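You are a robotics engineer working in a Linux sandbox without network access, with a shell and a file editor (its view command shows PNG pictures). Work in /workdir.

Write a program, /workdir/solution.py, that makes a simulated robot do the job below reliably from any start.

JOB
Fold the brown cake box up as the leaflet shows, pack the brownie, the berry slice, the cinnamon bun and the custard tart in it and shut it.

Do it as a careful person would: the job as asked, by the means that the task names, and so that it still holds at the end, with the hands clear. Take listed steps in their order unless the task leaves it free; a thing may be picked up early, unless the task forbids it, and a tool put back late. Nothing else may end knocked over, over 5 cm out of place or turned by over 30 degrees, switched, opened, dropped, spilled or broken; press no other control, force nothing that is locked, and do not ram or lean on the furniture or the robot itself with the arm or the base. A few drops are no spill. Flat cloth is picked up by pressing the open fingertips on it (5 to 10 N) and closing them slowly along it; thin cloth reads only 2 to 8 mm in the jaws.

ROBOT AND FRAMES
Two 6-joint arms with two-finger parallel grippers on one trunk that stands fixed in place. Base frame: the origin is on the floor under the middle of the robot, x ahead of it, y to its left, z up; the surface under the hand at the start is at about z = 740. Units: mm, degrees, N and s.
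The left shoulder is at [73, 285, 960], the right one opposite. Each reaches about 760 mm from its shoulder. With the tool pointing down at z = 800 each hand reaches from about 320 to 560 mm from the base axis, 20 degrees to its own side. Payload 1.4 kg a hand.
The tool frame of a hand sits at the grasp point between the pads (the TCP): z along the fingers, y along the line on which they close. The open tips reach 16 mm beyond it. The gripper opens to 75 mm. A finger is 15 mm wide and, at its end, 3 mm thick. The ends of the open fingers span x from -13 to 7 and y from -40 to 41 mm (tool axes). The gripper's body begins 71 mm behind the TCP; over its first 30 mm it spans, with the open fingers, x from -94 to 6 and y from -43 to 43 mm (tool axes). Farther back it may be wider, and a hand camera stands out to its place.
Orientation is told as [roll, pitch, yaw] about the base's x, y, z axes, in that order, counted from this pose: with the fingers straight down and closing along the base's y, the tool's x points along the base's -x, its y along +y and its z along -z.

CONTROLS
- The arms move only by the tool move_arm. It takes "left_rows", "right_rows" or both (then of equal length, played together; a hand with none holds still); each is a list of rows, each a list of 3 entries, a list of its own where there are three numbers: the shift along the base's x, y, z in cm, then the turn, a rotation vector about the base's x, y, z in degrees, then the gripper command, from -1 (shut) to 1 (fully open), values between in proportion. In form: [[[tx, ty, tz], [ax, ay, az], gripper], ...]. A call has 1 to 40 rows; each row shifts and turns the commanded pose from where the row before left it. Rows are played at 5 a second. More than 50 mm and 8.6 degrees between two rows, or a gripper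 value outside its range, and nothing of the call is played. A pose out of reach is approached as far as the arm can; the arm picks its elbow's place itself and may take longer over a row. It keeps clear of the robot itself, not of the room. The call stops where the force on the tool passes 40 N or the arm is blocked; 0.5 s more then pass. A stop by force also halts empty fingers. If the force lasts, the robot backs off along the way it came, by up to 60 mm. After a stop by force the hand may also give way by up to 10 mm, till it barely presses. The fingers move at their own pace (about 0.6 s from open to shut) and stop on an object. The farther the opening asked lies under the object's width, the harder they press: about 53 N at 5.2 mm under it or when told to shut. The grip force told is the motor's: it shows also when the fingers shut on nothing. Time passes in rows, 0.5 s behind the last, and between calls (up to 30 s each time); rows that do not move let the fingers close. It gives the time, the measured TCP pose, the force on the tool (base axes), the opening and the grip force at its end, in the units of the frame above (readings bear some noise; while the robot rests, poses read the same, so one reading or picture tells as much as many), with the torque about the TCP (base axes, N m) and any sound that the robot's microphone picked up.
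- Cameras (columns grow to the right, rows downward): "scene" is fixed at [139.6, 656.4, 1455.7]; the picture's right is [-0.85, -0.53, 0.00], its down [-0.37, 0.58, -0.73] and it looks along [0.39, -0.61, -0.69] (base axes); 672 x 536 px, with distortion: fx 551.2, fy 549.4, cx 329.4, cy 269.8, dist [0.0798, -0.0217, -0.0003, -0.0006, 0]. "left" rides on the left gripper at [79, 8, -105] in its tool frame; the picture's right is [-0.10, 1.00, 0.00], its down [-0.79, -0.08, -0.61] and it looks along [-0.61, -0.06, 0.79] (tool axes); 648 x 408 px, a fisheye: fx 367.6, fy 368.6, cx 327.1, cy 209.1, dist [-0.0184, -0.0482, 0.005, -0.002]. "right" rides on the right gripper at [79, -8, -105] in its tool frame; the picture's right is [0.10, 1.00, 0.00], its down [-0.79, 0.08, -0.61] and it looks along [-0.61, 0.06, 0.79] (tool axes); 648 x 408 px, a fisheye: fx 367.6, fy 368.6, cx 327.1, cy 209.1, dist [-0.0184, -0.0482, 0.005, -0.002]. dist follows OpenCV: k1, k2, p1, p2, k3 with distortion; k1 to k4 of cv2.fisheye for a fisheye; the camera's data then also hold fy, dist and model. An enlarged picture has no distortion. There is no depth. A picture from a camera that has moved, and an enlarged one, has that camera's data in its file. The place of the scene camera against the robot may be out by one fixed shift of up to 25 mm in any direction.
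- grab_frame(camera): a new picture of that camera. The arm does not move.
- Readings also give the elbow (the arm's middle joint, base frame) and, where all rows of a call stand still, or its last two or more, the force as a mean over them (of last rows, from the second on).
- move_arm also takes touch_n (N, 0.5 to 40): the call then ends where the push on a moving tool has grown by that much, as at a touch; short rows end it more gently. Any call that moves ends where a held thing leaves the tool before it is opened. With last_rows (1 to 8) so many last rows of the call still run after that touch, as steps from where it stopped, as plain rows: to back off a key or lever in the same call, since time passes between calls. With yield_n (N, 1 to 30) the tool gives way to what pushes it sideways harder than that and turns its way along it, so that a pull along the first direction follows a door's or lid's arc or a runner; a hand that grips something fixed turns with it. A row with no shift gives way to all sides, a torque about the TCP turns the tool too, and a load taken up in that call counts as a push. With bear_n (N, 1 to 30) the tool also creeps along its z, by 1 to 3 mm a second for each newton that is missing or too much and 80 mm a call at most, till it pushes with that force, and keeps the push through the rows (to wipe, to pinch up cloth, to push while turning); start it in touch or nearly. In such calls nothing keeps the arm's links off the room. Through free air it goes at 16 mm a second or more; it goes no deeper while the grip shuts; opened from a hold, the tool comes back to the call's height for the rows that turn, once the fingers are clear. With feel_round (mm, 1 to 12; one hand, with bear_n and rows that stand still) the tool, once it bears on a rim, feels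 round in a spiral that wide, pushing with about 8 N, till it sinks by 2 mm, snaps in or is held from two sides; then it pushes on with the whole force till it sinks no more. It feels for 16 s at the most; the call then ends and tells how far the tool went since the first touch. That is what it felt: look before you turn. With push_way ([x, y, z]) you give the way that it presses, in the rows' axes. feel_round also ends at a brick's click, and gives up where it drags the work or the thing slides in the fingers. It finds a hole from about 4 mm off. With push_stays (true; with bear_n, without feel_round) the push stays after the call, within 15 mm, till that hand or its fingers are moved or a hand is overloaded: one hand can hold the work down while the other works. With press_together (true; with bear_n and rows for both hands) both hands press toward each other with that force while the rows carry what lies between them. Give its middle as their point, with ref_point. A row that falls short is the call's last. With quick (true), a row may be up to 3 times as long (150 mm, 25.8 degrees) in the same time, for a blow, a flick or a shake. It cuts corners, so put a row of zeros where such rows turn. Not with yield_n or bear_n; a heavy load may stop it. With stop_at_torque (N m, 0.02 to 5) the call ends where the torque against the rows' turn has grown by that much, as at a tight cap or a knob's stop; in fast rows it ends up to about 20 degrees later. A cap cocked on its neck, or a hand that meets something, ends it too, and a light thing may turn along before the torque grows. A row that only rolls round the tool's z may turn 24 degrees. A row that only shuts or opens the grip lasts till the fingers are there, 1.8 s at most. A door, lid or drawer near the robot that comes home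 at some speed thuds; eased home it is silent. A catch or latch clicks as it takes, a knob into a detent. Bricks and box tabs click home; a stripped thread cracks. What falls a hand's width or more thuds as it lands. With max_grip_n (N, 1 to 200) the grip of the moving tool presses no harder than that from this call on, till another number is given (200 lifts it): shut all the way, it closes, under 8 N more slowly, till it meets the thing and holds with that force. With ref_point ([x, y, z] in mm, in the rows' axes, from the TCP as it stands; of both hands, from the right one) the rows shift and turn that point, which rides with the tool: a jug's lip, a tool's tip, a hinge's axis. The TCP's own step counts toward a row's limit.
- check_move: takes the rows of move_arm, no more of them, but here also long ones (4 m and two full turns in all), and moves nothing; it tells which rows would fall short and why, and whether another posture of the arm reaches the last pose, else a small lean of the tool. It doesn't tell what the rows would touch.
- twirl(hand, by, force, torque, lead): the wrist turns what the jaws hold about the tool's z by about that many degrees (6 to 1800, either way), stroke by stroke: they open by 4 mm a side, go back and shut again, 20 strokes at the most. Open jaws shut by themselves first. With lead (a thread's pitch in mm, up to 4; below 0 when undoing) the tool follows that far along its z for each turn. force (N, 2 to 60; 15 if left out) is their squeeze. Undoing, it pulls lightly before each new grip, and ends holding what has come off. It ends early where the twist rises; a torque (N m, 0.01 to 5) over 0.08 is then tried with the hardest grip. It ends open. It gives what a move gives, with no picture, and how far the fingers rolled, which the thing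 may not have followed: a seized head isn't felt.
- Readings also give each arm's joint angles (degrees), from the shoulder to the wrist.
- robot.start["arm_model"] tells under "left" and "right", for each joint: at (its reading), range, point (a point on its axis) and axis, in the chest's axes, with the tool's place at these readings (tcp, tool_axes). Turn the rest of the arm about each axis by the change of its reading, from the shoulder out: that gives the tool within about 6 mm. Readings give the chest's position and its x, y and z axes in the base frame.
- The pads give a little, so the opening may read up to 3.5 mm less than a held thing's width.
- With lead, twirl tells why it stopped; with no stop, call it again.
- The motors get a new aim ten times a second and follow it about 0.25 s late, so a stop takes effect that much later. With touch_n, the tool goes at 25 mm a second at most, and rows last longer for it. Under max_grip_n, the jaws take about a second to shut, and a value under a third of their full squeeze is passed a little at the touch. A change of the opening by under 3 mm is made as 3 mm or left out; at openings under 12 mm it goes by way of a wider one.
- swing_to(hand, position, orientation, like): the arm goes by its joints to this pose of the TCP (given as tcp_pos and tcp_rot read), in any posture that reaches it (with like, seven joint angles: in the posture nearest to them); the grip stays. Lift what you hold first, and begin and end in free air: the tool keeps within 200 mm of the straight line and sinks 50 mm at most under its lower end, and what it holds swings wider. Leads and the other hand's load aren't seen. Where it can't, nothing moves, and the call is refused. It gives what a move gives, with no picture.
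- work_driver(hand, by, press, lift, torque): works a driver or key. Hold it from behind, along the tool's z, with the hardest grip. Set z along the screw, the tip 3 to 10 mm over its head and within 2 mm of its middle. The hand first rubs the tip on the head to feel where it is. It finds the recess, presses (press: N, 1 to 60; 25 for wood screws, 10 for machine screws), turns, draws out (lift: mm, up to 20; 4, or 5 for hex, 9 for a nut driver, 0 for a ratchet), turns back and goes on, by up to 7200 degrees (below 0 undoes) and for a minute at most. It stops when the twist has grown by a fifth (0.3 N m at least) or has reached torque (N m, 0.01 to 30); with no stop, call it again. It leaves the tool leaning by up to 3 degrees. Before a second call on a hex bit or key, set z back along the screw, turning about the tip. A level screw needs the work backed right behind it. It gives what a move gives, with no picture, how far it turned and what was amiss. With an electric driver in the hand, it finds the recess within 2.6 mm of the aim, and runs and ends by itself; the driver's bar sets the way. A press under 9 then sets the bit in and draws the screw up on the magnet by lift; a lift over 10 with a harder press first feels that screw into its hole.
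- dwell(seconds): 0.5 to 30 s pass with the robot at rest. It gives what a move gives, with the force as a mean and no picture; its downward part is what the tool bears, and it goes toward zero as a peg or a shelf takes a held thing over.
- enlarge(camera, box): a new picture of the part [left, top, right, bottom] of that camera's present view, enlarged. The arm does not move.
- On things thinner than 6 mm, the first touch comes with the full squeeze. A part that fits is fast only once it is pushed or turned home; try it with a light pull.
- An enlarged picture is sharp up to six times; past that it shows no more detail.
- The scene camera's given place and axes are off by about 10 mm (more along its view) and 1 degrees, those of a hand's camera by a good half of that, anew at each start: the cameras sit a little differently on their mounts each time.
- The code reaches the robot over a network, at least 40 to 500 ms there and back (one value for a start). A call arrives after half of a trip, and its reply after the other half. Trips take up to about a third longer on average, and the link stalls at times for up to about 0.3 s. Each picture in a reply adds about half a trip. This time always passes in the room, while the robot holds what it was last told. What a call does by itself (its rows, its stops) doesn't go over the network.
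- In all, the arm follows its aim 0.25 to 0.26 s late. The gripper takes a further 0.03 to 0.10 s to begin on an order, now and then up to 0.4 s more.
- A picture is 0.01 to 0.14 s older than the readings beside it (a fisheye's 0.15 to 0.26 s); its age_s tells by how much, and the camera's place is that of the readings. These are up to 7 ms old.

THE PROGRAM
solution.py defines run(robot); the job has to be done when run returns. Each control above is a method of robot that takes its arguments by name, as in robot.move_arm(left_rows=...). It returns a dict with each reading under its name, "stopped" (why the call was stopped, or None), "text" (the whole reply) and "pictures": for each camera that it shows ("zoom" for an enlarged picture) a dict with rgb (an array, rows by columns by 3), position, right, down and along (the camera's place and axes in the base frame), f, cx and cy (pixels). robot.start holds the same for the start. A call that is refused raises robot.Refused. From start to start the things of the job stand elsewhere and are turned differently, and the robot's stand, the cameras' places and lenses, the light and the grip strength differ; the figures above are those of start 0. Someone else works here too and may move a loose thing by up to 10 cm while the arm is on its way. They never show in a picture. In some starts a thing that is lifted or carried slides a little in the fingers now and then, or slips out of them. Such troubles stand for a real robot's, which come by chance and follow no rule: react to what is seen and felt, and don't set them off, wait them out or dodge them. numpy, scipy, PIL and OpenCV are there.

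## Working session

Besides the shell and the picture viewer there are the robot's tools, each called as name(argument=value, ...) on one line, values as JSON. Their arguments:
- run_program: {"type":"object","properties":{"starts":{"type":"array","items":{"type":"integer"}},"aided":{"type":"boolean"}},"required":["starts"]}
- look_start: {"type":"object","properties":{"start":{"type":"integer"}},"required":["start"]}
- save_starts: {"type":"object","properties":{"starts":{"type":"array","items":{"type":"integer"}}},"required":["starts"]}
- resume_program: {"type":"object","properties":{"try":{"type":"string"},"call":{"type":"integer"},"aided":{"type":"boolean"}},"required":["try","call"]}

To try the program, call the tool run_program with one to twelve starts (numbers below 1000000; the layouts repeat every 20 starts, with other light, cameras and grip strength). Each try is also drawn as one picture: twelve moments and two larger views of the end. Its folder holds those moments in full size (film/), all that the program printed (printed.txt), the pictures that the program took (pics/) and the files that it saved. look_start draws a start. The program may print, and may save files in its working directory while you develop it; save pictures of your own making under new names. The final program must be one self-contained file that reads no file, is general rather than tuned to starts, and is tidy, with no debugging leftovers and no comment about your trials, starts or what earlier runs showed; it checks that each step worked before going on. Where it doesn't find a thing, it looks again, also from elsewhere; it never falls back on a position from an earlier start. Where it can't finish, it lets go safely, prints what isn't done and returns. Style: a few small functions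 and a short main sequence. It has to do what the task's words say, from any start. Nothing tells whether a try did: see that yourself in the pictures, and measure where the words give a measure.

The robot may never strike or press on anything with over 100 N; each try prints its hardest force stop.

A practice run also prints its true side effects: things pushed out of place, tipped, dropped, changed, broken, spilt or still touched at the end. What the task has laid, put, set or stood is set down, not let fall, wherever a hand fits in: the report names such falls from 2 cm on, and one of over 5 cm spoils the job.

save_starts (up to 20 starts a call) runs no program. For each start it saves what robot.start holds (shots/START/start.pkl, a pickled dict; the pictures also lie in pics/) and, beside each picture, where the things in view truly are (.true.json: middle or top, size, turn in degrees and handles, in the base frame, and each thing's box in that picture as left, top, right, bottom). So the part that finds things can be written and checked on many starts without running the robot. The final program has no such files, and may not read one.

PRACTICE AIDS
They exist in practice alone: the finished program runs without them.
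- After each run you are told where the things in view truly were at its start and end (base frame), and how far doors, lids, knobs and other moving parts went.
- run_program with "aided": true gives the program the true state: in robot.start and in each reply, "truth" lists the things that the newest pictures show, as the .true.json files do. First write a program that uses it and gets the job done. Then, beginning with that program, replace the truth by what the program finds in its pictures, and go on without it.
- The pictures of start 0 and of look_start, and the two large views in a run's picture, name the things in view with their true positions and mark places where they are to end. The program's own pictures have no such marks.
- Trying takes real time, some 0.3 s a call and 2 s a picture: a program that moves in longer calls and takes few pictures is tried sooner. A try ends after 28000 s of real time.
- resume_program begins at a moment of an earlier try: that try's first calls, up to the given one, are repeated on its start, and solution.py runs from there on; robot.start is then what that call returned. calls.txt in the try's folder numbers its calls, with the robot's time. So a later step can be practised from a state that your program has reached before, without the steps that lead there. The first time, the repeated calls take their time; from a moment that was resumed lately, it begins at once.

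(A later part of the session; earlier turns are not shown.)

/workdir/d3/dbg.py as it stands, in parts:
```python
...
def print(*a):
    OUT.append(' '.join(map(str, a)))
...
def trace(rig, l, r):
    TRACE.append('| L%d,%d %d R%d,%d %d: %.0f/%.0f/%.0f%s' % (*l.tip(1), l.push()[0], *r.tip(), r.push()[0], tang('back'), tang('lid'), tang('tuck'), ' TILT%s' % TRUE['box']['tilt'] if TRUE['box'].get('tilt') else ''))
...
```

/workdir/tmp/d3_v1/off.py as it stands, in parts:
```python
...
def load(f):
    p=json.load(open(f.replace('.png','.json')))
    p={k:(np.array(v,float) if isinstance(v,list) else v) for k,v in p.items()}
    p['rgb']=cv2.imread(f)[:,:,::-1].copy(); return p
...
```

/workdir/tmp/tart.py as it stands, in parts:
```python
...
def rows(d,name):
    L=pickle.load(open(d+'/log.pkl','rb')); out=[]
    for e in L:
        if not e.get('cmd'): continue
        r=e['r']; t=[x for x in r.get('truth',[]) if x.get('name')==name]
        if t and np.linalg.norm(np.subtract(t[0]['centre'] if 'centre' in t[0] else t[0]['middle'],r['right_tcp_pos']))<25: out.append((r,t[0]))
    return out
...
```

run_program(starts=[400,383,376,389,362], aided=true)

```text
start 400: the program ran to its end; ended at 1180 s after 630 calls; force stops 0; side effects: none; picture: runs/136_start400/film.png
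truly, at the start (base frame, mm): brown cake box middle [326.0, 50.0, 741.0], turned -36.0 degrees; brownie middle [448.0, -179.0, 759.0], turned -60.0 degrees; brown cake box inside top [327.0, 51.0, 743.0], turned -36.0 degrees; berry slice middle [490.0, -258.0, 759.0], turned -66.0 degrees; cinnamon bun middle [365.0, -223.0, 761.0], turned -43.0 degrees; custard tart middle [407.0, -300.0, 759.0], turned -63.0 degrees; brown cake box front wall middle [258.0, -46.0, 741.0], turned to -0.0 degrees (shut 90.0, open 0.0); brown cake box wall top middle [241.0, -69.0, 741.0], turned to -0.0 degrees (shut 90.0, open 0.0); brown cake box left front ear middle [167.0, 20.0, 741.0], turned to -0.0 degrees (shut 90.0, open 0.0); brown cake box left side middle [235.0, 115.0, 741.0], turned to 0.0 degrees (shut 90.0, open 0.0); brown cake box inner wall middle [224.0, -92.0, 741.0], turned to 0.0 degrees (shut 90.0, open 0.0); serving slate middle [428.0, -240.0, 744.0], turned -63.0 degrees; brown cake box right front ear middle [349.0, -111.0, 741.0], turned to -0.0 degrees (shut 90.0, open 0.0); brown cake box right side middle [417.0, -16.0, 741.0], turned to 0.0 degrees (shut 90.0, open 0.0); brown cake box back wall middle [395.0, 145.0, 741.0], turned to -0.0 degrees (shut 90.0, open 0.0); brown cake box left back ear middle [304.0, 210.0, 741.0], turned to 0.0 degrees (shut 90.0, open 0.0)
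truly, at the end (base frame, mm): brown cake box middle [326.0, 50.0, 741.0], turned -36.0 degrees; brownie middle [447.0, -175.0, 759.0], turned -60.0 degrees; brown cake box inside top [327.0, 51.0, 743.0], turned -36.0 degrees; berry slice middle [488.0, -257.0, 759.0], turned -66.0 degrees; cinnamon bun middle [361.0, -219.0, 761.0], turned -40.0 degrees; custard tart middle [405.0, -300.0, 759.0], turned -61.0 degrees; serving slate middle [428.0, -240.0, 744.0], turned -63.0 degrees; brown cake box right front ear middle [349.0, -111.0, 741.0], turned to -0.0 degrees (shut 90.0, open 0.0); brown cake box inner wall middle [224.0, -92.0, 741.0], turned to 0.0 degrees (shut 90.0, open 0.0); brown cake box wall top middle [241.0, -69.0, 741.0], turned to -0.0 degrees (shut 90.0, open 0.0); brown cake box right side middle [417.0, -16.0, 741.0], turned to 0.0 degrees (shut 90.0, open 0.0); brown cake box front wall middle [258.0, -46.0, 741.0], turned to -0.0 degrees (shut 90.0, open 0.0); brown cake box left lid wing middle [379.0, 298.0, 741.0], turned to 0.0 degrees (shut 90.0, open 0.0); brown cake box right back ear middle [485.0, 79.0, 741.0], turned to 0.0 degrees (shut 90.0, open 0.0); brown cake box left front ear middle [167.0, 20.0, 741.0], turned to -0.0 degrees (shut 90.0, open 0.0); brown cake box left back ear middle [304.0, 210.0, 741.0], turned to 0.0 degrees (shut 90.0, open 0.0)
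truly, parts that move: brown cake box front wall turns from 90 (shut) to 0 (open) degrees: -0 at the start, -0 to -0 on the way, -0 at the end; brown cake box wall top turns from 90 (shut) to 0 (open) degrees: -0 at the start, -0 to -0 on the way, -0 at the end; brown cake box left front ear turns from 90 (shut) to 0 (open) degrees: -0 at the start, -0 to -0 on the way, -0 at the end; brown cake box left side turns from 90 (shut) to 0 (open) degrees: 0 at the start, 0 to 0 on the way, 0 at the end; brown cake box inner wall turns from 90 (shut) to 0 (open) degrees: 0 at the start, 0 to 0 on the way, 0 at the end; brown cake box right front ear turns from 90 (shut) to 0 (open) degrees: -0 at the start, -0 to -0 on the way, -0 at the end; brown cake box right side turns from 90 (shut) to 0 (open) degrees: 0 at the start, 0 to 0 on the way, 0 at the end; brown cake box back wall turns from 90 (shut) to 0 (open) degrees: -0 at the start, -0 to -0 on the way, -0 at the end
| 0 retries

start 383: the program ran to its end; ended at 953 s after 602 calls; force stops 0; side effects: none; picture: runs/136_start383/film.png
truly, at the start (base frame, mm): brown cake box middle [283.0, -35.0, 741.0], turned -13.0 degrees; brownie middle [447.0, -247.0, 759.0], turned -48.0 degrees; brown cake box inside top [284.0, -34.0, 743.0], turned -13.0 degrees; berry slice middle [503.0, -316.0, 759.0], turned -54.0 degrees; cinnamon bun middle [374.0, -307.0, 761.0], turned -31.0 degrees; custard tart middle [430.0, -374.0, 759.0], turned -51.0 degrees; brown cake box left side middle [174.0, -11.0, 741.0], turned to 0.0 degrees (shut 90.0, open 0.0); brown cake box back wall middle [309.0, 79.0, 741.0], turned to -0.0 degrees (shut 90.0, open 0.0); brown cake box right side middle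 [393.0, -60.0, 741.0], turned to 0.0 degrees (shut 90.0, open 0.0); brown cake box front wall middle [258.0, -150.0, 741.0], turned to -0.0 degrees (shut 90.0, open 0.0); brown cake box wall top middle [251.0, -178.0, 741.0], turned to -0.0 degrees (shut 90.0, open 0.0); brown cake box left back ear middle [200.0, 103.0, 741.0], turned to 0.0 degrees (shut 90.0, open 0.0); brown cake box left front ear middle [148.0, -125.0, 741.0], turned to -0.0 degrees (shut 90.0, open 0.0); brown cake box right back ear middle [418.0, 54.0, 741.0], turned to 0.0 degrees (shut 90.0, open 0.0); serving slate middle [439.0, -311.0, 744.0], turned -51.0 degrees; brown cake box right front ear middle [367.0, -174.0, 741.0], turned to -0.0 degrees (shut 90.0, open 0.0)
truly, at the end (base frame, mm): brown cake box middle [283.0, -35.0, 741.0], turned -13.0 degrees; brownie middle [446.0, -249.0, 759.0], turned -49.0 degrees; brown cake box inside top [284.0, -34.0, 743.0], turned -13.0 degrees; berry slice middle [504.0, -320.0, 759.0], turned -53.0 degrees; cinnamon bun middle [369.0, -306.0, 761.0], turned -28.0 degrees; custard tart middle [429.0, -375.0, 759.0], turned -50.0 degrees; serving slate middle [439.0, -311.0, 744.0], turned -51.0 degrees; brown cake box right front ear middle [367.0, -174.0, 741.0], turned to -0.0 degrees (shut 90.0, open 0.0); brown cake box inner wall middle [245.0, -206.0, 741.0], turned to 0.0 degrees (shut 90.0, open 0.0); brown cake box wall top middle [251.0, -178.0, 741.0], turned to -0.0 degrees (shut 90.0, open 0.0); brown cake box front wall middle [258.0, -150.0, 741.0], turned to -0.0 degrees (shut 90.0, open 0.0); brown cake box lid flap middle [357.0, 293.0, 741.0], turned to 0.0 degrees (shut 90.0, open 0.0); brown cake box right side middle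 [393.0, -60.0, 741.0], turned to 0.0 degrees (shut 90.0, open 0.0); brown cake box left lid wing middle [235.0, 214.0, 741.0], turned to 0.0 degrees (shut 90.0, open 0.0); brown cake box left front ear middle [148.0, -125.0, 741.0], turned to -0.0 degrees (shut 90.0, open 0.0); brown cake box lid middle [334.0, 189.0, 741.0], turned to 0.0 degrees (shut 90.0, open 0.0)
truly, parts that move: brown cake box left side turns from 90 (shut) to 0 (open) degrees: 0 at the start, 0 to 0 on the way, 0 at the end; brown cake box back wall turns from 90 (shut) to 0 (open) degrees: -0 at the start, -0 to -0 on the way, -0 at the end; brown cake box right side turns from 90 (shut) to 0 (open) degrees: 0 at the start, 0 to 0 on the way, 0 at the end; brown cake box front wall turns from 90 (shut) to 0 (open) degrees: -0 at the start, -0 to -0 on the way, -0 at the end; brown cake box wall top turns from 90 (shut) to 0 (open) degrees: -0 at the start, -0 to -0 on the way, -0 at the end; brown cake box left back ear turns from 90 (shut) to 0 (open) degrees: 0 at the start, 0 to 0 on the way, 0 at the end; brown cake box left front ear turns from 90 (shut) to 0 (open) degrees: -0 at the start, -0 to -0 on the way, -0 at the end; brown cake box right back ear turns from 90 (shut) to 0 (open) degrees: 0 at the start, 0 to 0 on the way, 0 at the end
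| 0 retries

start 376: the program ran to its end; ended at 827 s after 542 calls; force stops 0; side effects: none; picture: runs/136_start376/film.png
truly, at the start (base frame, mm): brown cake box middle [338.0, 130.0, 741.0], turned -20.0 degrees; brownie middle [301.0, -254.0, 759.0], turned 14.0 degrees; brown cake box inside top [339.0, 131.0, 743.0], turned -20.0 degrees; berry slice middle [388.0, -236.0, 759.0], turned 8.0 degrees; cinnamon bun middle [320.0, -346.0, 761.0], turned 31.0 degrees; custard tart middle [406.0, -327.0, 759.0], turned 11.0 degrees; brown cake box wall top middle [289.0, -8.0, 741.0], turned to -0.0 degrees (shut 90.0, open 0.0); brown cake box front wall middle [299.0, 19.0, 741.0], turned to -0.0 degrees (shut 90.0, open 0.0); brown cake box inner wall middle [280.0, -35.0, 741.0], turned to 0.0 degrees (shut 90.0, open 0.0); serving slate middle [354.0, -290.0, 744.0], turned 11.0 degrees; brown cake box left front ear middle [193.0, 57.0, 741.0], turned to -0.0 degrees (shut 90.0, open 0.0); brown cake box right front ear middle [404.0, -19.0, 741.0], turned to -0.0 degrees (shut 90.0, open 0.0); brown cake box left side middle [233.0, 168.0, 741.0], turned to 0.0 degrees (shut 90.0, open 0.0); brown cake box right side middle [444.0, 92.0, 741.0], turned to 0.0 degrees (shut 90.0, open 0.0); brown cake box back wall middle [378.0, 240.0, 741.0], turned to -0.0 degrees (shut 90.0, open 0.0); brown cake box left back ear middle [272.0, 277.0, 741.0], turned to 0.0 degrees (shut 90.0, open 0.0)
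truly, at the end (base frame, mm): brown cake box middle [338.0, 130.0, 741.0], turned -20.0 degrees; brownie middle [322.0, -277.0, 759.0], turned 14.0 degrees; brown cake box inside top [339.0, 131.0, 743.0], turned -20.0 degrees; berry slice middle [396.0, -237.0, 759.0], turned 10.0 degrees; cinnamon bun middle [317.0, -350.0, 761.0], turned 32.0 degrees; custard tart middle [405.0, -330.0, 759.0], turned 12.0 degrees; serving slate middle [354.0, -290.0, 744.0], turned 11.0 degrees; brown cake box left lid wing middle [320.0, 383.0, 741.0], turned to 0.0 degrees (shut 90.0, open 0.0); brown cake box right front ear middle [404.0, -19.0, 741.0], turned to -0.0 degrees (shut 90.0, open 0.0); brown cake box lid flap middle [451.0, 447.0, 741.0], turned to 0.0 degrees (shut 90.0, open 0.0); brown cake box inner wall middle [280.0, -35.0, 741.0], turned to 0.0 degrees (shut 90.0, open 0.0); brown cake box wall top middle [289.0, -8.0, 741.0], turned to -0.0 degrees (shut 90.0, open 0.0); brown cake box lid middle [415.0, 346.0, 741.0], turned to 0.0 degrees (shut 90.0, open 0.0); brown cake box left back ear middle [272.0, 277.0, 741.0], turned to 0.0 degrees (shut 90.0, open 0.0); brown cake box front wall middle [299.0, 19.0, 741.0], turned to -0.0 degrees (shut 90.0, open 0.0); brown cake box back wall middle [378.0, 240.0, 741.0], turned to -0.0 degrees (shut 90.0, open 0.0)
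truly, parts that move: brown cake box wall top turns from 90 (shut) to 0 (open) degrees: -0 at the start, -0 to -0 on the way, -0 at the end; brown cake box front wall turns from 90 (shut) to 0 (open) degrees: -0 at the start, -0 to -0 on the way, -0 at the end; brown cake box inner wall turns from 90 (shut) to 0 (open) degrees: 0 at the start, 0 to 0 on the way, 0 at the end; brown cake box left front ear turns from 90 (shut) to 0 (open) degrees: -0 at the start, -0 to -0 on the way, -0 at the end; brown cake box right front ear turns from 90 (shut) to 0 (open) degrees: -0 at the start, -0 to -0 on the way, -0 at the end; brown cake box left side turns from 90 (shut) to 0 (open) degrees: 0 at the start, 0 to 0 on the way, 0 at the end; brown cake box right side turns from 90 (shut) to 0 (open) degrees: 0 at the start, 0 to 0 on the way, 0 at the end; brown cake box back wall turns from 90 (shut) to 0 (open) degrees: -0 at the start, -0 to -0 on the way, -0 at the end
| 1 retries

start 389: the program ran to its end; ended at 1170 s after 755 calls; force stops 0; side effects: brownie broken; picture: runs/136_start389/film.png
truly, at the start (base frame, mm): brown cake box middle [364.0, 199.0, 741.0], turned 18.0 degrees; brownie middle [397.0, -235.0, 759.0], turned -59.0 degrees; brown cake box inside top [363.0, 201.0, 743.0], turned 18.0 degrees; berry slice middle [439.0, -313.0, 759.0], turned -65.0 degrees; cinnamon bun middle [314.0, -279.0, 761.0], turned -42.0 degrees; custard tart middle [356.0, -356.0, 759.0], turned -62.0 degrees; serving slate middle [377.0, -296.0, 744.0], turned -62.0 degrees; brown cake box left front ear middle [294.0, 53.0, 741.0], turned to -0.0 degrees (shut 90.0, open 0.0); brown cake box left side middle [257.0, 164.0,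 741.0], turned to 0.0 degrees (shut 90.0, open 0.0); brown cake box front wall middle [400.0, 88.0, 741.0], turned to -0.0 degrees (shut 90.0, open 0.0); brown cake box wall top middle [409.0, 61.0, 741.0], turned to -0.0 degrees (shut 90.0, open 0.0); brown cake box inner wall middle [418.0, 34.0, 741.0], turned to 0.0 degrees (shut 90.0, open 0.0); brown cake box left back ear middle [221.0, 275.0, 741.0], turned to 0.0 degrees (shut 90.0, open 0.0); brown cake box back wall middle [327.0, 311.0, 741.0], turned to -0.0 degrees (shut 90.0, open 0.0); brown cake box right front ear middle [507.0, 123.0, 741.0], turned to -0.0 degrees (shut 90.0, open 0.0); brown cake box right side middle [470.0, 234.0, 741.0], turned to 0.0 degrees (shut 90.0, open 0.0)
truly, at the end (base frame, mm): brown cake box middle [364.0, 199.0, 741.0], turned 18.0 degrees; brownie middle [399.0, -236.0, 759.0], turned -59.0 degrees; brown cake box inside top [363.0, 201.0, 743.0], turned 18.0 degrees; berry slice middle [439.0, -320.0, 759.0], turned -64.0 degrees; cinnamon bun middle [313.0, -280.0, 761.0], turned -46.0 degrees; custard tart middle [358.0, -359.0, 759.0], turned -65.0 degrees; serving slate middle [377.0, -296.0, 744.0], turned -62.0 degrees; brown cake box lid flap middle [259.0, 519.0, 741.0], turned to 0.0 degrees (shut 90.0, open 0.0); brown cake box lid middle [292.0, 417.0, 741.0], turned to 0.0 degrees (shut 90.0, open 0.0); brown cake box right lid wing middle [388.0, 452.0, 741.0], turned to 0.0 degrees (shut 90.0, open 0.0); brown cake box left lid wing middle [194.0, 389.0, 741.0], turned to 0.0 degrees (shut 90.0, open 0.0); brown cake box back wall middle [327.0, 311.0, 741.0], turned to -0.0 degrees (shut 90.0, open 0.0); brown cake box right back ear middle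 [434.0, 345.0, 741.0], turned to 0.0 degrees (shut 90.0, open 0.0); brown cake box left back ear middle [221.0, 275.0, 741.0], turned to 0.0 degrees (shut 90.0, open 0.0); brown cake box inner wall middle [418.0, 34.0, 741.0], turned to 0.0 degrees (shut 90.0, open 0.0); brown cake box left front ear middle [294.0, 53.0, 741.0], turned to -0.0 degrees (shut 90.0, open 0.0)
truly, parts that move: brown cake box left front ear turns from 90 (shut) to 0 (open) degrees: -0 at the start, -0 to -0 on the way, -0 at the end; brown cake box left side turns from 90 (shut) to 0 (open) degrees: 0 at the start, 0 to 0 on the way, 0 at the end; brown cake box front wall turns from 90 (shut) to 0 (open) degrees: -0 at the start, -0 to -0 on the way, -0 at the end; brown cake box wall top turns from 90 (shut) to 0 (open) degrees: -0 at the start, -0 to -0 on the way, -0 at the end; brown cake box inner wall turns from 90 (shut) to 0 (open) degrees: 0 at the start, 0 to 0 on the way, 0 at the end; brown cake box left back ear turns from 90 (shut) to 0 (open) degrees: 0 at the start, 0 to 0 on the way, 0 at the end; brown cake box back wall turns from 90 (shut) to 0 (open) degrees: -0 at the start, -0 to -0 on the way, -0 at the end; brown cake box right front ear turns from 90 (shut) to 0 (open) degrees: -0 at the start, -0 to -0 on the way, -0 at the end
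| 0 retries

start 362: the program ran to its end; ended at 766 s after 557 calls; force stops 0; side effects: none; picture: runs/136_start362/film.png
truly, at the start (base frame, mm): brown cake box middle [469.0, 113.0, 741.0], turned 15.0 degrees; brownie middle [667.0, -244.0, 759.0], turned 168.0 degrees; brown cake box inside top [469.0, 115.0, 743.0], turned 15.0 degrees; berry slice middle [581.0, -222.0, 759.0], turned 162.0 degrees; cinnamon bun middle [690.0, -153.0, 761.0], turned -175.0 degrees; custard tart middle [604.0, -132.0, 759.0], turned 165.0 degrees; brown cake box left side middle [361.0, 84.0, 741.0], turned to 0.0 degrees (shut 90.0, open 0.0); brown cake box left back ear middle [331.0, 196.0, 741.0], turned to 0.0 degrees (shut 90.0, open 0.0); brown cake box left front ear middle [392.0, -30.0, 741.0], turned to -0.0 degrees (shut 90.0, open 0.0); brown cake box back wall middle [438.0, 226.0, 741.0], turned to -0.0 degrees (shut 90.0, open 0.0); brown cake box front wall middle [500.0, 0.0, 741.0], turned to -0.0 degrees (shut 90.0, open 0.0); brown cake box left lid wing middle [310.0, 311.0, 741.0], turned to 0.0 degrees (shut 90.0, open 0.0); brown cake box wall top middle [508.0, -28.0, 741.0], turned to -0.0 degrees (shut 90.0, open 0.0); brown cake box inner wall middle [515.0, -55.0, 741.0], turned to 0.0 degrees (shut 90.0, open 0.0); brown cake box lid middle [409.0, 334.0, 741.0], turned to 0.0 degrees (shut 90.0, open 0.0); brown cake box right side middle [578.0, 143.0, 741.0], turned to 0.0 degrees (shut 90.0, open 0.0)
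truly, at the end (base frame, mm): brown cake box middle [469.0, 113.0, 741.0], turned 15.0 degrees; brownie middle [669.0, -246.0, 759.0], turned 168.0 degrees; brown cake box inside top [469.0, 115.0, 743.0], turned 15.0 degrees; berry slice middle [578.0, -233.0, 759.0], turned 162.0 degrees; cinnamon bun middle [690.0, -153.0, 761.0], turned -175.0 degrees; custard tart middle [604.0, -134.0, 759.0], turned 162.0 degrees; brown cake box inner wall middle [515.0, -55.0, 741.0], turned to 0.0 degrees (shut 90.0, open 0.0); serving slate middle [635.0, -188.0, 744.0], turned 165.0 degrees; brown cake box wall top middle [508.0, -28.0, 741.0], turned to -0.0 degrees (shut 90.0, open 0.0); brown cake box front wall middle [500.0, 0.0, 741.0], turned to -0.0 degrees (shut 90.0, open 0.0); brown cake box right front ear middle [608.0, 29.0, 741.0], turned to -0.0 degrees (shut 90.0, open 0.0); brown cake box left front ear middle [392.0, -30.0, 741.0], turned to -0.0 degrees (shut 90.0, open 0.0); brown cake box right side middle [578.0, 143.0, 741.0], turned to 0.0 degrees (shut 90.0, open 0.0); brown cake box lid flap middle [381.0, 438.0, 741.0], turned to 0.0 degrees (shut 90.0, open 0.0); brown cake box left side middle [361.0, 84.0, 741.0], turned to 0.0 degrees (shut 90.0, open 0.0); brown cake box left lid wing middle [310.0, 311.0, 741.0], turned to 0.0 degrees (shut 90.0, open 0.0)
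truly, parts that move: brown cake box left side turns from 90 (shut) to 0 (open) degrees: 0 at the start, 0 to 0 on the way, 0 at the end; brown cake box left back ear turns from 90 (shut) to 0 (open) degrees: 0 at the start, 0 to 0 on the way, 0 at the end; brown cake box left front ear turns from 90 (shut) to 0 (open) degrees: -0 at the start, -0 to -0 on the way, -0 at the end; brown cake box back wall turns from 90 (shut) to 0 (open) degrees: -0 at the start, -0 to -0 on the way, -0 at the end; brown cake box front wall turns from 90 (shut) to 0 (open) degrees: -0 at the start, -0 to -0 on the way, -0 at the end; brown cake box left lid wing turns from 90 (shut) to 0 (open) degrees: 0 at the start, 0 to 0 on the way, 0 at the end; brown cake box wall top turns from 90 (shut) to 0 (open) degrees: -0 at the start, -0 to -0 on the way, -0 at the end; brown cake box inner wall turns from 90 (shut) to 0 (open) degrees: 0 at the start, 0 to 0 on the way, 0 at the end
| 1 retries
```

```bash
cd /workdir && cat > tmp/hs.py <<'EOF'
import glob,numpy as np,sys
for r in sorted(glob.glob('runs/%s_*'%sys.argv[1])):
    T=open(r+'/trace.txt').read().split('\n'); n=0
    print(r,'lifts',sum(l.startswith('H') for l in T),'closings',sum(l.startswith('  grip') for l in T),'gave',sum('gave' in l for l in T))
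    for l in T:
        w=l.split()
        if 'Another' in l or 'gave' in l: print('   ',n,l[:60])
        if w and w[0]=='H':
            a=np.array([list(map(float,t.split('/'))) for t in w[2:]]); n+=1
            if np.ptp(a[:,0])>0.6 or a[-1,1]<0.5: print('   ',n,l)
EOF
python3 tmp/hs.py 136
```

```text
runs/136_start362 lifts 30 closings 36 gave 0
    20 Another the cinnamon bun is not where it was
runs/136_start376 lifts 30 closings 37 gave 0
    0 Another the brownie is not where it was
runs/136_start383 lifts 40 closings 41 gave 0
runs/136_start389 lifts 40 closings 73 gave 1
    35   gave way 48.9 52.1
runs/136_start400 lifts 40 closings 45 gave 0
```

```bash
cd /workdir && grep -E '^H|^  grip' runs/136_start389/trace.txt | sed -E 's/  grip.* w([0-9./]+) F.*/g\1/' | tr '\n' ' ' | sed 's/H /\nH /g' | cut -c1-140 | sed -n '1,12p;31,41p'; cd tmp; python3 - <<'EOF'
from tart import *
R=rows('../runs/136_start389','brownie')
last=None
for r,t in R[:75]:
    print('%.1f'%(r['clock']-(last or r['clock'])),'z%.1f'%r['right_tcp_pos'][2],'%.1f/%.1f'%(r['right_width'],r['right_gripper_force']),end=' | ' if r['right_width']<70 else '\n'); last=r['clock']
EOF
```

```text
g47.5/1.9 
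H bro 47.5/2.0 47.5/1.9 47.5/2.0 47.5/2.3 g46.7/2.5 
H bro 46.7/2.4 46.7/2.8 46.7/2.5 46.7/2.1 g46.7/2.4 
H bro 46.7/2.4 46.7/2.6 46.7/2.5 46.7/2.8 g49.8/1.0 g44.8/3.6 g46.0/2.4 
H bro 46.0/2.7 46.0/2.6 46.0/2.3 46.0/2.1 g47.9/1.7 g48.3/1.5 g48.3/0.8 g46.0/1.5 
H bro 46.0/1.6 46.0/0.9 46.0/1.3 46.0/1.4 g45.6/1.5 
H bro 45.6/1.5 45.6/1.7 45.6/1.4 45.6/1.4 g46.0/1.0 
H bro 46.0/1.5 46.0/0.9 46.0/1.2 46.0/1.1 g44.5/2.5 
H bro 44.5/1.6 44.5/2.2 44.5/2.4 44.5/2.3 g44.5/2.1 
H bro 44.5/2.4 44.5/1.9 44.5/2.8 44.5/2.2 g46.4/0.5 g44.5/1.0 
H bro 44.5/2.1 44.5/1.9 44.5/1.9 44.5/2.1 g52.8/2.2 
H ber 52.8/1.9 52.8/2.1 52.8/2.5 52.8/2.2 g53.2/2.3 
H cin 46.7/2.9 46.7/2.8 46.7/3.0 46.7/3.0 g49.4/1.8 
H cus 49.4/1.5 49.4/1.2 49.4/2.1 49.4/1.6 g51.3/1.4 g51.3/1.1 g46.4/3.5 g46.7/2.9 
H cus 46.7/4.1 46.7/3.2 46.7/3.5 46.7/3.6 g50.2/2.0 g50.9/1.1 g46.7/3.3 
H cus 46.7/3.1 46.7/3.4 46.7/4.3 46.7/3.6 g49.0/1.6 
H cus 49.0/2.2 49.0/1.9 49.0/1.8 49.0/2.0 g51.3/0.5 g51.3/0.9 g46.4/3.6 g46.7/2.5 
H cus 46.7/2.9 46.7/3.4 46.7/3.1 46.7/3.3 g50.9/1.3 g51.3/1.1 g46.7/3.7 g48.6/2.2 g47.5/2.7 
H cus 47.5/2.8 47.5/2.2 47.5/2.6 47.5/2.7 g50.9/0.9 g50.9/1.7 g46.4/3.4 
H cus 46.4/3.0 46.4/3.3 46.4/3.8 46.4/3.5 g51.3/1.4 g49.4/2.0 
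H cus 49.4/1.5 49.4/1.5 49.4/1.7 49.4/1.8 g51.3/0.7 g51.3/1.1 
H cus 51.3/0.8 51.3/1.3 51.3/0.9 51.3/0.8 g51.3/1.4 g51.3/0.5 g46.7/3.2 
H cus 46.7/2.9 46.7/3.5 46.7/3.4 46.7/3.3 
0.0 z771.6 74.9/0.1
5.6 z770.7 47.5/1.9 | 0.8 z770.7 47.5/2.7 | 0.8 z770.7 47.5/2.9 | 1.0 z770.7 47.5/2.0 | 1.8 z812.9 47.5/1.9 | 1.4 z813.8 47.5/2.0 | 0.8 z813.8 47.5/2.0 | 0.8 z813.8 47.5/2.3 | 0.8 z813.8 47.5/2.4 | 1.4 z778.4 47.5/2.4 | 1.3 z771.9 47.5/2.4 | 1.6 z771.9 74.9/0.1
5.4 z772.0 46.7/2.5 | 0.8 z772.0 46.7/2.5 | 0.8 z772.0 46.7/2.7 | 0.9 z772.0 46.7/2.4 | 1.6 z814.4 46.7/2.8 | 1.5 z813.6 46.7/2.5 | 0.8 z813.5 46.7/1.7 | 0.8 z813.5 46.7/2.8 | 0.8 z813.5 46.7/2.1 | 1.5 z779.2 46.7/2.8 | 1.2 z771.7 46.7/2.7 | 1.6 z771.2 74.9/0.0
5.4 z770.9 46.7/2.4 | 0.8 z770.9 46.7/2.7 | 0.8 z770.9 46.7/2.8 | 0.8 z770.9 46.7/2.4 | 1.6 z813.0 46.7/2.6 | 1.4 z814.2 46.7/2.5 | 0.8 z814.2 46.7/2.5 | 0.9 z814.2 46.7/2.8 | 0.8 z814.2 46.7/2.9 | 1.4 z778.8 46.7/2.6 | 0.8 z776.6 46.7/2.5 | 0.8 z777.3 46.7/2.8 | 1.2 z773.1 46.7/2.3 | 1.6 z772.6 74.5/0.0
0.8 z771.9 74.5/0.0
5.5 z771.0 49.8/1.0 | 0.8 z771.0 49.8/1.0 | 0.8 z771.0 49.8/0.8 | 0.8 z771.0 49.8/1.0 | 1.8 z771.0 74.9/0.0
5.9 z771.0 44.8/4.1 | 0.8 z771.5 44.8/3.6 | 1.8 z771.6 74.9/0.1
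3.0 z771.7 44.5/0.1 | 2.6 z771.7 46.0/2.4 | 0.8 z771.7 46.0/2.6 | 0.8 z771.7 46.0/2.0 | 0.8 z771.7 46.0/2.7 | 1.7 z814.2 46.0/2.6 | 1.4 z815.1 46.0/2.3 | 0.8 z815.1 46.0/1.9 | 0.8 z815.1 46.0/2.5 | 0.8 z815.1 46.0/2.1 | 1.4 z780.3 46.0/2.0 | 0.8 z777.6 46.0/2.5 | 1.3 z771.4 46.0/2.3 | 1.6 z770.6 74.9/0.1
5.6 z770.6 47.9/1.7 | 0.8 z770.6 48.3/1.2 | 0.9 z770.6 48.3/1.2 | 0.8 z770.6 47.9/1.2 | 1.8 z770.6 74.9/0.0
5.6 z770.6 48.3/1.5 | 1.1 z770.6 48.3/0.8 | 0.8 z770.6 48.3/0.9 | 0.8 z770.6 48.3/0.9 | 1.8 z770.6 74.9/0.0
5.6 z770.6 48.3/0.8 | 0.8 z770.6 48.3/0.9 | 0.8 z770.6 48.3/0.8 | 
```

```bash
cd /workdir && for d in runs/120_start3{52,61,62,75}; do echo $d; grep -E '^S' $d/trace.txt | sed -E 's/ [0-9.]+>[0-9.]+\/0\.[0-2]//g' | cut -c1-100; done; python3 - <<'EOF'
import pickle,glob
L=pickle.load(open('runs/136_start389/log.pkl','rb'))
r=[e['r'] for e in L if e.get('cmd')]
for a,b in zip(r,r[1:]):
    if b['stopped']: print(b['clock'],'%.1f'%(b['clock']-a['clock']),a['right_width'],b['right_width'],b['right_gripper_force'],[l[:70] for l in b['text'].split('\n') if l.startswith('stopped')])
for run in ('120','121','122','133','134','136'):
    n=0;m=0
    for d in glob.glob('runs/%s_*'%run):
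        r=[e['r'] for e in pickle.load(open(d+'/log.pkl','rb')) if e.get('cmd')]
        for a,b in zip(r,r[1:]):
            if a['right_width']-b['right_width']>5 and 30<b['right_width']<57: n+=1; m+=bool(b['stopped'])
    print(run,n,m)
EOF
```

```text
runs/120_start352
S bro 50.0>50.0/0.8 46.8>46.4/2.2
S bro 47.8>46.4/2.6
S ber 45.0>45.2/0.5 41.8>41.8/2.3
S ber 43.1>42.8/1.1 39.9>39.8/4.0
S cin 49.9>50.2/1.1 46.7>46.6/2.8
S cin 51.0>50.8/0.4 47.8>47.2/2.1
S cus 51.4>51.1/0.9 48.2>47.5/2.5
S cus 53.0>52.6/0.3 49.8>49.0/1.5
runs/120_start361
S bro 48.7>48.0/2.0
S bro 49.7>51.0/13.5
S ber 55.9>55.8/1.6
S ber 57.2>57.3/0.6 54.0>53.8/2.2
S cin 53.1>53.4/1.0 49.9>49.8/1.9
S cin 51.0>50.9/0.5 47.8>47.4/2.4
runs/120_start362
S bro 51.5>51.4/1.2 48.3>47.7/1.2 45.1>44.0/11.5
S bro 46.1>45.9/0.7 42.9>42.5/1.7
S ber 44.8>44.8/1.4
S ber 42.9>42.5/0.7 39.7>39.2/3.4
S cus 48.8>47.4/0.8 45.6>44.8/2.4
S cus 49.9>50.0/0.5 46.7>46.2/2.2
runs/120_start375
S bro 51.7>51.5/0.3 48.5>48.2/0.6 45.3>45.0/3.1
S bro 49.5>47.9/2.4
S ber 43.7>42.5/1.2 40.5>40.0/2.4
S ber 35.4>34.6/6.7
S cin 50.1>49.0/0.6 46.9>47.2/1.0 43.7>43.6/2.1
S cin 48.0>47.9/0.3 44.8>44.6/1.9
S cus 51.4>50.0/1.1 48.2>47.2/1.9
S cus 53.0>52.9/0.6 49.8>49.7/1.0 46.6>47.2/1.6
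120.8 5.9 74.9 44.8 4.1 ['stopped in row 16 (right hand): the held thing left the tool; the comm']
126.4 3.0 74.9 44.5 0.1 ['stopped in row 7 (right hand): the held thing left the tool; the comma']
175.6 3.7 74.9 46.0 0.1 ['stopped in row 7 (right hand): the held thing left the tool; the comma']
194.9 3.7 74.9 46.0 2.7 ['stopped in row 8 (right hand): the held thing left the tool; the comma']
195.6 0.7 46.0 45.6 1.5 ['stopped in row 2 (right hand): the held thing left the tool; the comma']
213.0 3.1 74.9 46.0 1.3 ['stopped in row 6 (right hand): the held thing left the tool; the comma']
231.5 2.8 74.9 44.5 1.6 ['stopped in row 4 (right hand): the held thing left the tool; the comma']
249.9 3.0 74.9 44.1 2.1 ['stopped in row 5 (right hand): the held thing left the tool; the comma']
278.5 2.8 74.9 44.5 1.8 ['stopped in row 4 (right hand): the held thing left the tool; the comma']
697.7 3.7 74.9 46.4 2.7 ['stopped in row 9 (right hand): the held thing left the tool; the comma']
120 757 4
121 151 12
122 224 0
133 294 4
134 174 16
136 230 14
```

```bash
cd /workdir && grep -E ' (1[2-7][0-9])\.[0-9] s' runs/136_start389/calls.txt | awk '{printf "%s:%s ", $1,$2}'; cat > solution.py <<'EOF'
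def run(robot):
    s = robot.start
    print(s['clock'], s['right_width'], s['right_gripper_force'])
    robot.move_arm(right_rows=[[[0, 0, 0], [0, 0, 0], 1]] * 5)
EOF
```

```text
70:120.8 71:121.6 72:123.4 73:126.4 74:129.0 75:129.8 76:130.6 77:131.4 78:133.1 79:134.5 80:135.3 81:136.1 82:136.9 83:138.3 84:139.1 85:140.4 86:142.0 87:147.6 88:148.4 89:149.3 90:150.1 91:151.9 92:157.5 93:158.6 94:159.4 95:160.2 96:162.0 97:167.6 98:168.4 99:169.2 100:170.1 101:171.9 102:175.6 103:178.2 104:179.1 105:179.9 
```

resume_program(try="136_start389", call=91)

```text
start 389: the program ran to its end; ended at 154 s after 1 calls; force stops 0; side effects: none; picture: runs/137_start389/film.png
truly, at the start (base frame, mm): brown cake box middle [364.0, 199.0, 741.0], turned 18.0 degrees; brownie middle [397.0, -235.0, 759.0], turned -59.0 degrees; brown cake box inside top [363.0, 201.0, 743.0], turned 18.0 degrees; berry slice middle [439.0, -313.0, 759.0], turned -65.0 degrees; cinnamon bun middle [314.0, -279.0, 761.0], turned -42.0 degrees; custard tart middle [356.0, -356.0, 759.0], turned -62.0 degrees; serving slate middle [377.0, -296.0, 744.0], turned -62.0 degrees; brown cake box left front ear middle [294.0, 53.0, 741.0], turned to -0.0 degrees (shut 90.0, open 0.0); brown cake box left side middle [257.0, 164.0, 741.0], turned to 0.0 degrees (shut 90.0, open 0.0); brown cake box front wall middle [400.0, 88.0, 741.0], turned to -0.0 degrees (shut 90.0, open 0.0); brown cake box wall top middle [409.0, 61.0, 741.0], turned to -0.0 degrees (shut 90.0, open 0.0); brown cake box inner wall middle [418.0, 34.0, 741.0], turned to 0.0 degrees (shut 90.0, open 0.0); brown cake box left back ear middle [221.0, 275.0, 741.0], turned to 0.0 degrees (shut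 90.0, open 0.0); brown cake box back wall middle [327.0, 311.0, 741.0], turned to -0.0 degrees (shut 90.0, open 0.0); brown cake box right front ear middle [507.0, 123.0, 741.0], turned to -0.0 degrees (shut 90.0, open 0.0); brown cake box right side middle [470.0, 234.0, 741.0], turned to 0.0 degrees (shut 90.0, open 0.0)
truly, at the end (base frame, mm): brown cake box middle [364.0, 199.0, 741.0], turned 18.0 degrees; brownie middle [397.0, -236.0, 759.0], turned -59.0 degrees; brown cake box inside top [363.0, 201.0, 743.0], turned 18.0 degrees; berry slice middle [439.0, -313.0, 759.0], turned -65.0 degrees; cinnamon bun middle [314.0, -279.0, 761.0], turned -42.0 degrees; custard tart middle [356.0, -356.0, 759.0], turned -62.0 degrees; serving slate middle [377.0, -296.0, 744.0], turned -62.0 degrees; brown cake box lid flap middle [259.0, 519.0, 741.0], turned to 0.0 degrees (shut 90.0, open 0.0); brown cake box lid middle [292.0, 417.0, 741.0], turned to 0.0 degrees (shut 90.0, open 0.0); brown cake box inner wall middle [418.0, 34.0, 741.0], turned to 0.0 degrees (shut 90.0, open 0.0); brown cake box right lid wing middle [388.0, 452.0, 741.0], turned to 0.0 degrees (shut 90.0, open 0.0); brown cake box left lid wing middle [194.0, 389.0, 741.0], turned to 0.0 degrees (shut 90.0, open 0.0); brown cake box wall top middle [409.0, 61.0, 741.0], turned to -0.0 degrees (shut 90.0, open 0.0); brown cake box left front ear middle [294.0, 53.0, 741.0], turned to -0.0 degrees (shut 90.0, open 0.0); brown cake box front wall middle [400.0, 88.0, 741.0], turned to -0.0 degrees (shut 90.0, open 0.0); brown cake box back wall middle [327.0, 311.0, 741.0], turned to -0.0 degrees (shut 90.0, open 0.0)
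truly, parts that move: brown cake box left front ear turns from 90 (shut) to 0 (open) degrees: -0 at the start, -0 to -0 on the way, -0 at the end; brown cake box left side turns from 90 (shut) to 0 (open) degrees: 0 at the start, 0 to 0 on the way, 0 at the end; brown cake box front wall turns from 90 (shut) to 0 (open) degrees: -0 at the start, -0 to -0 on the way, -0 at the end; brown cake box wall top turns from 90 (shut) to 0 (open) degrees: -0 at the start, -0 to -0 on the way, -0 at the end; brown cake box inner wall turns from 90 (shut) to 0 (open) degrees: 0 at the start, 0 to 0 on the way, 0 at the end; brown cake box left back ear turns from 90 (shut) to 0 (open) degrees: 0 at the start, 0 to 0 on the way, 0 at the end; brown cake box back wall turns from 90 (shut) to 0 (open) degrees: -0 at the start, -0 to -0 on the way, -0 at the end; brown cake box right front ear turns from 90 (shut) to 0 (open) degrees: -0 at the start, -0 to -0 on the way, -0 at the end
151.9 74.9 0.0
```

resume_program(try="136_start389", call=92)

```text
start 389: the program ran to its end; ended at 160 s after 1 calls; force stops 0; side effects: none; picture: runs/138_start389/film.png
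truly, at the start (base frame, mm): brown cake box middle [364.0, 199.0, 741.0], turned 18.0 degrees; brownie middle [397.0, -235.0, 759.0], turned -59.0 degrees; brown cake box inside top [363.0, 201.0, 743.0], turned 18.0 degrees; berry slice middle [439.0, -313.0, 759.0], turned -65.0 degrees; cinnamon bun middle [314.0, -279.0, 761.0], turned -42.0 degrees; custard tart middle [356.0, -356.0, 759.0], turned -62.0 degrees; serving slate middle [377.0, -296.0, 744.0], turned -62.0 degrees; brown cake box left front ear middle [294.0, 53.0, 741.0], turned to -0.0 degrees (shut 90.0, open 0.0); brown cake box left side middle [257.0, 164.0, 741.0], turned to 0.0 degrees (shut 90.0, open 0.0); brown cake box front wall middle [400.0, 88.0, 741.0], turned to -0.0 degrees (shut 90.0, open 0.0); brown cake box wall top middle [409.0, 61.0, 741.0], turned to -0.0 degrees (shut 90.0, open 0.0); brown cake box inner wall middle [418.0, 34.0, 741.0], turned to 0.0 degrees (shut 90.0, open 0.0); brown cake box left back ear middle [221.0, 275.0, 741.0], turned to 0.0 degrees (shut 90.0, open 0.0); brown cake box back wall middle [327.0, 311.0, 741.0], turned to -0.0 degrees (shut 90.0, open 0.0); brown cake box right front ear middle [507.0, 123.0, 741.0], turned to -0.0 degrees (shut 90.0, open 0.0); brown cake box right side middle [470.0, 234.0, 741.0], turned to 0.0 degrees (shut 90.0, open 0.0)
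truly, at the end (base frame, mm): brown cake box middle [364.0, 199.0, 741.0], turned 18.0 degrees; brownie middle [397.0, -236.0, 759.0], turned -59.0 degrees; brown cake box inside top [363.0, 201.0, 743.0], turned 18.0 degrees; berry slice middle [439.0, -313.0, 759.0], turned -65.0 degrees; cinnamon bun middle [314.0, -279.0, 761.0], turned -42.0 degrees; custard tart middle [356.0, -356.0, 759.0], turned -62.0 degrees; serving slate middle [377.0, -296.0, 744.0], turned -62.0 degrees; brown cake box lid flap middle [259.0, 519.0, 741.0], turned to 0.0 degrees (shut 90.0, open 0.0); brown cake box lid middle [292.0, 417.0, 741.0], turned to 0.0 degrees (shut 90.0, open 0.0); brown cake box inner wall middle [418.0, 34.0, 741.0], turned to 0.0 degrees (shut 90.0, open 0.0); brown cake box right lid wing middle [388.0, 452.0, 741.0], turned to 0.0 degrees (shut 90.0, open 0.0); brown cake box left lid wing middle [194.0, 389.0, 741.0], turned to 0.0 degrees (shut 90.0, open 0.0); brown cake box wall top middle [409.0, 61.0, 741.0], turned to -0.0 degrees (shut 90.0, open 0.0); brown cake box left front ear middle [294.0, 53.0, 741.0], turned to -0.0 degrees (shut 90.0, open 0.0); brown cake box front wall middle [400.0, 88.0, 741.0], turned to -0.0 degrees (shut 90.0, open 0.0); brown cake box back wall middle [327.0, 311.0, 741.0], turned to -0.0 degrees (shut 90.0, open 0.0)
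truly, parts that move: brown cake box left front ear turns from 90 (shut) to 0 (open) degrees: -0 at the start, -0 to -0 on the way, -0 at the end; brown cake box left side turns from 90 (shut) to 0 (open) degrees: 0 at the start, 0 to 0 on the way, 0 at the end; brown cake box front wall turns from 90 (shut) to 0 (open) degrees: -0 at the start, -0 to -0 on the way, -0 at the end; brown cake box wall top turns from 90 (shut) to 0 (open) degrees: -0 at the start, -0 to -0 on the way, -0 at the end; brown cake box inner wall turns from 90 (shut) to 0 (open) degrees: 0 at the start, 0 to 0 on the way, 0 at the end; brown cake box left back ear turns from 90 (shut) to 0 (open) degrees: 0 at the start, 0 to 0 on the way, 0 at the end; brown cake box back wall turns from 90 (shut) to 0 (open) degrees: -0 at the start, -0 to -0 on the way, -0 at the end; brown cake box right front ear turns from 90 (shut) to 0 (open) degrees: -0 at the start, -0 to -0 on the way, -0 at the end
157.5 48.3 0.9
```

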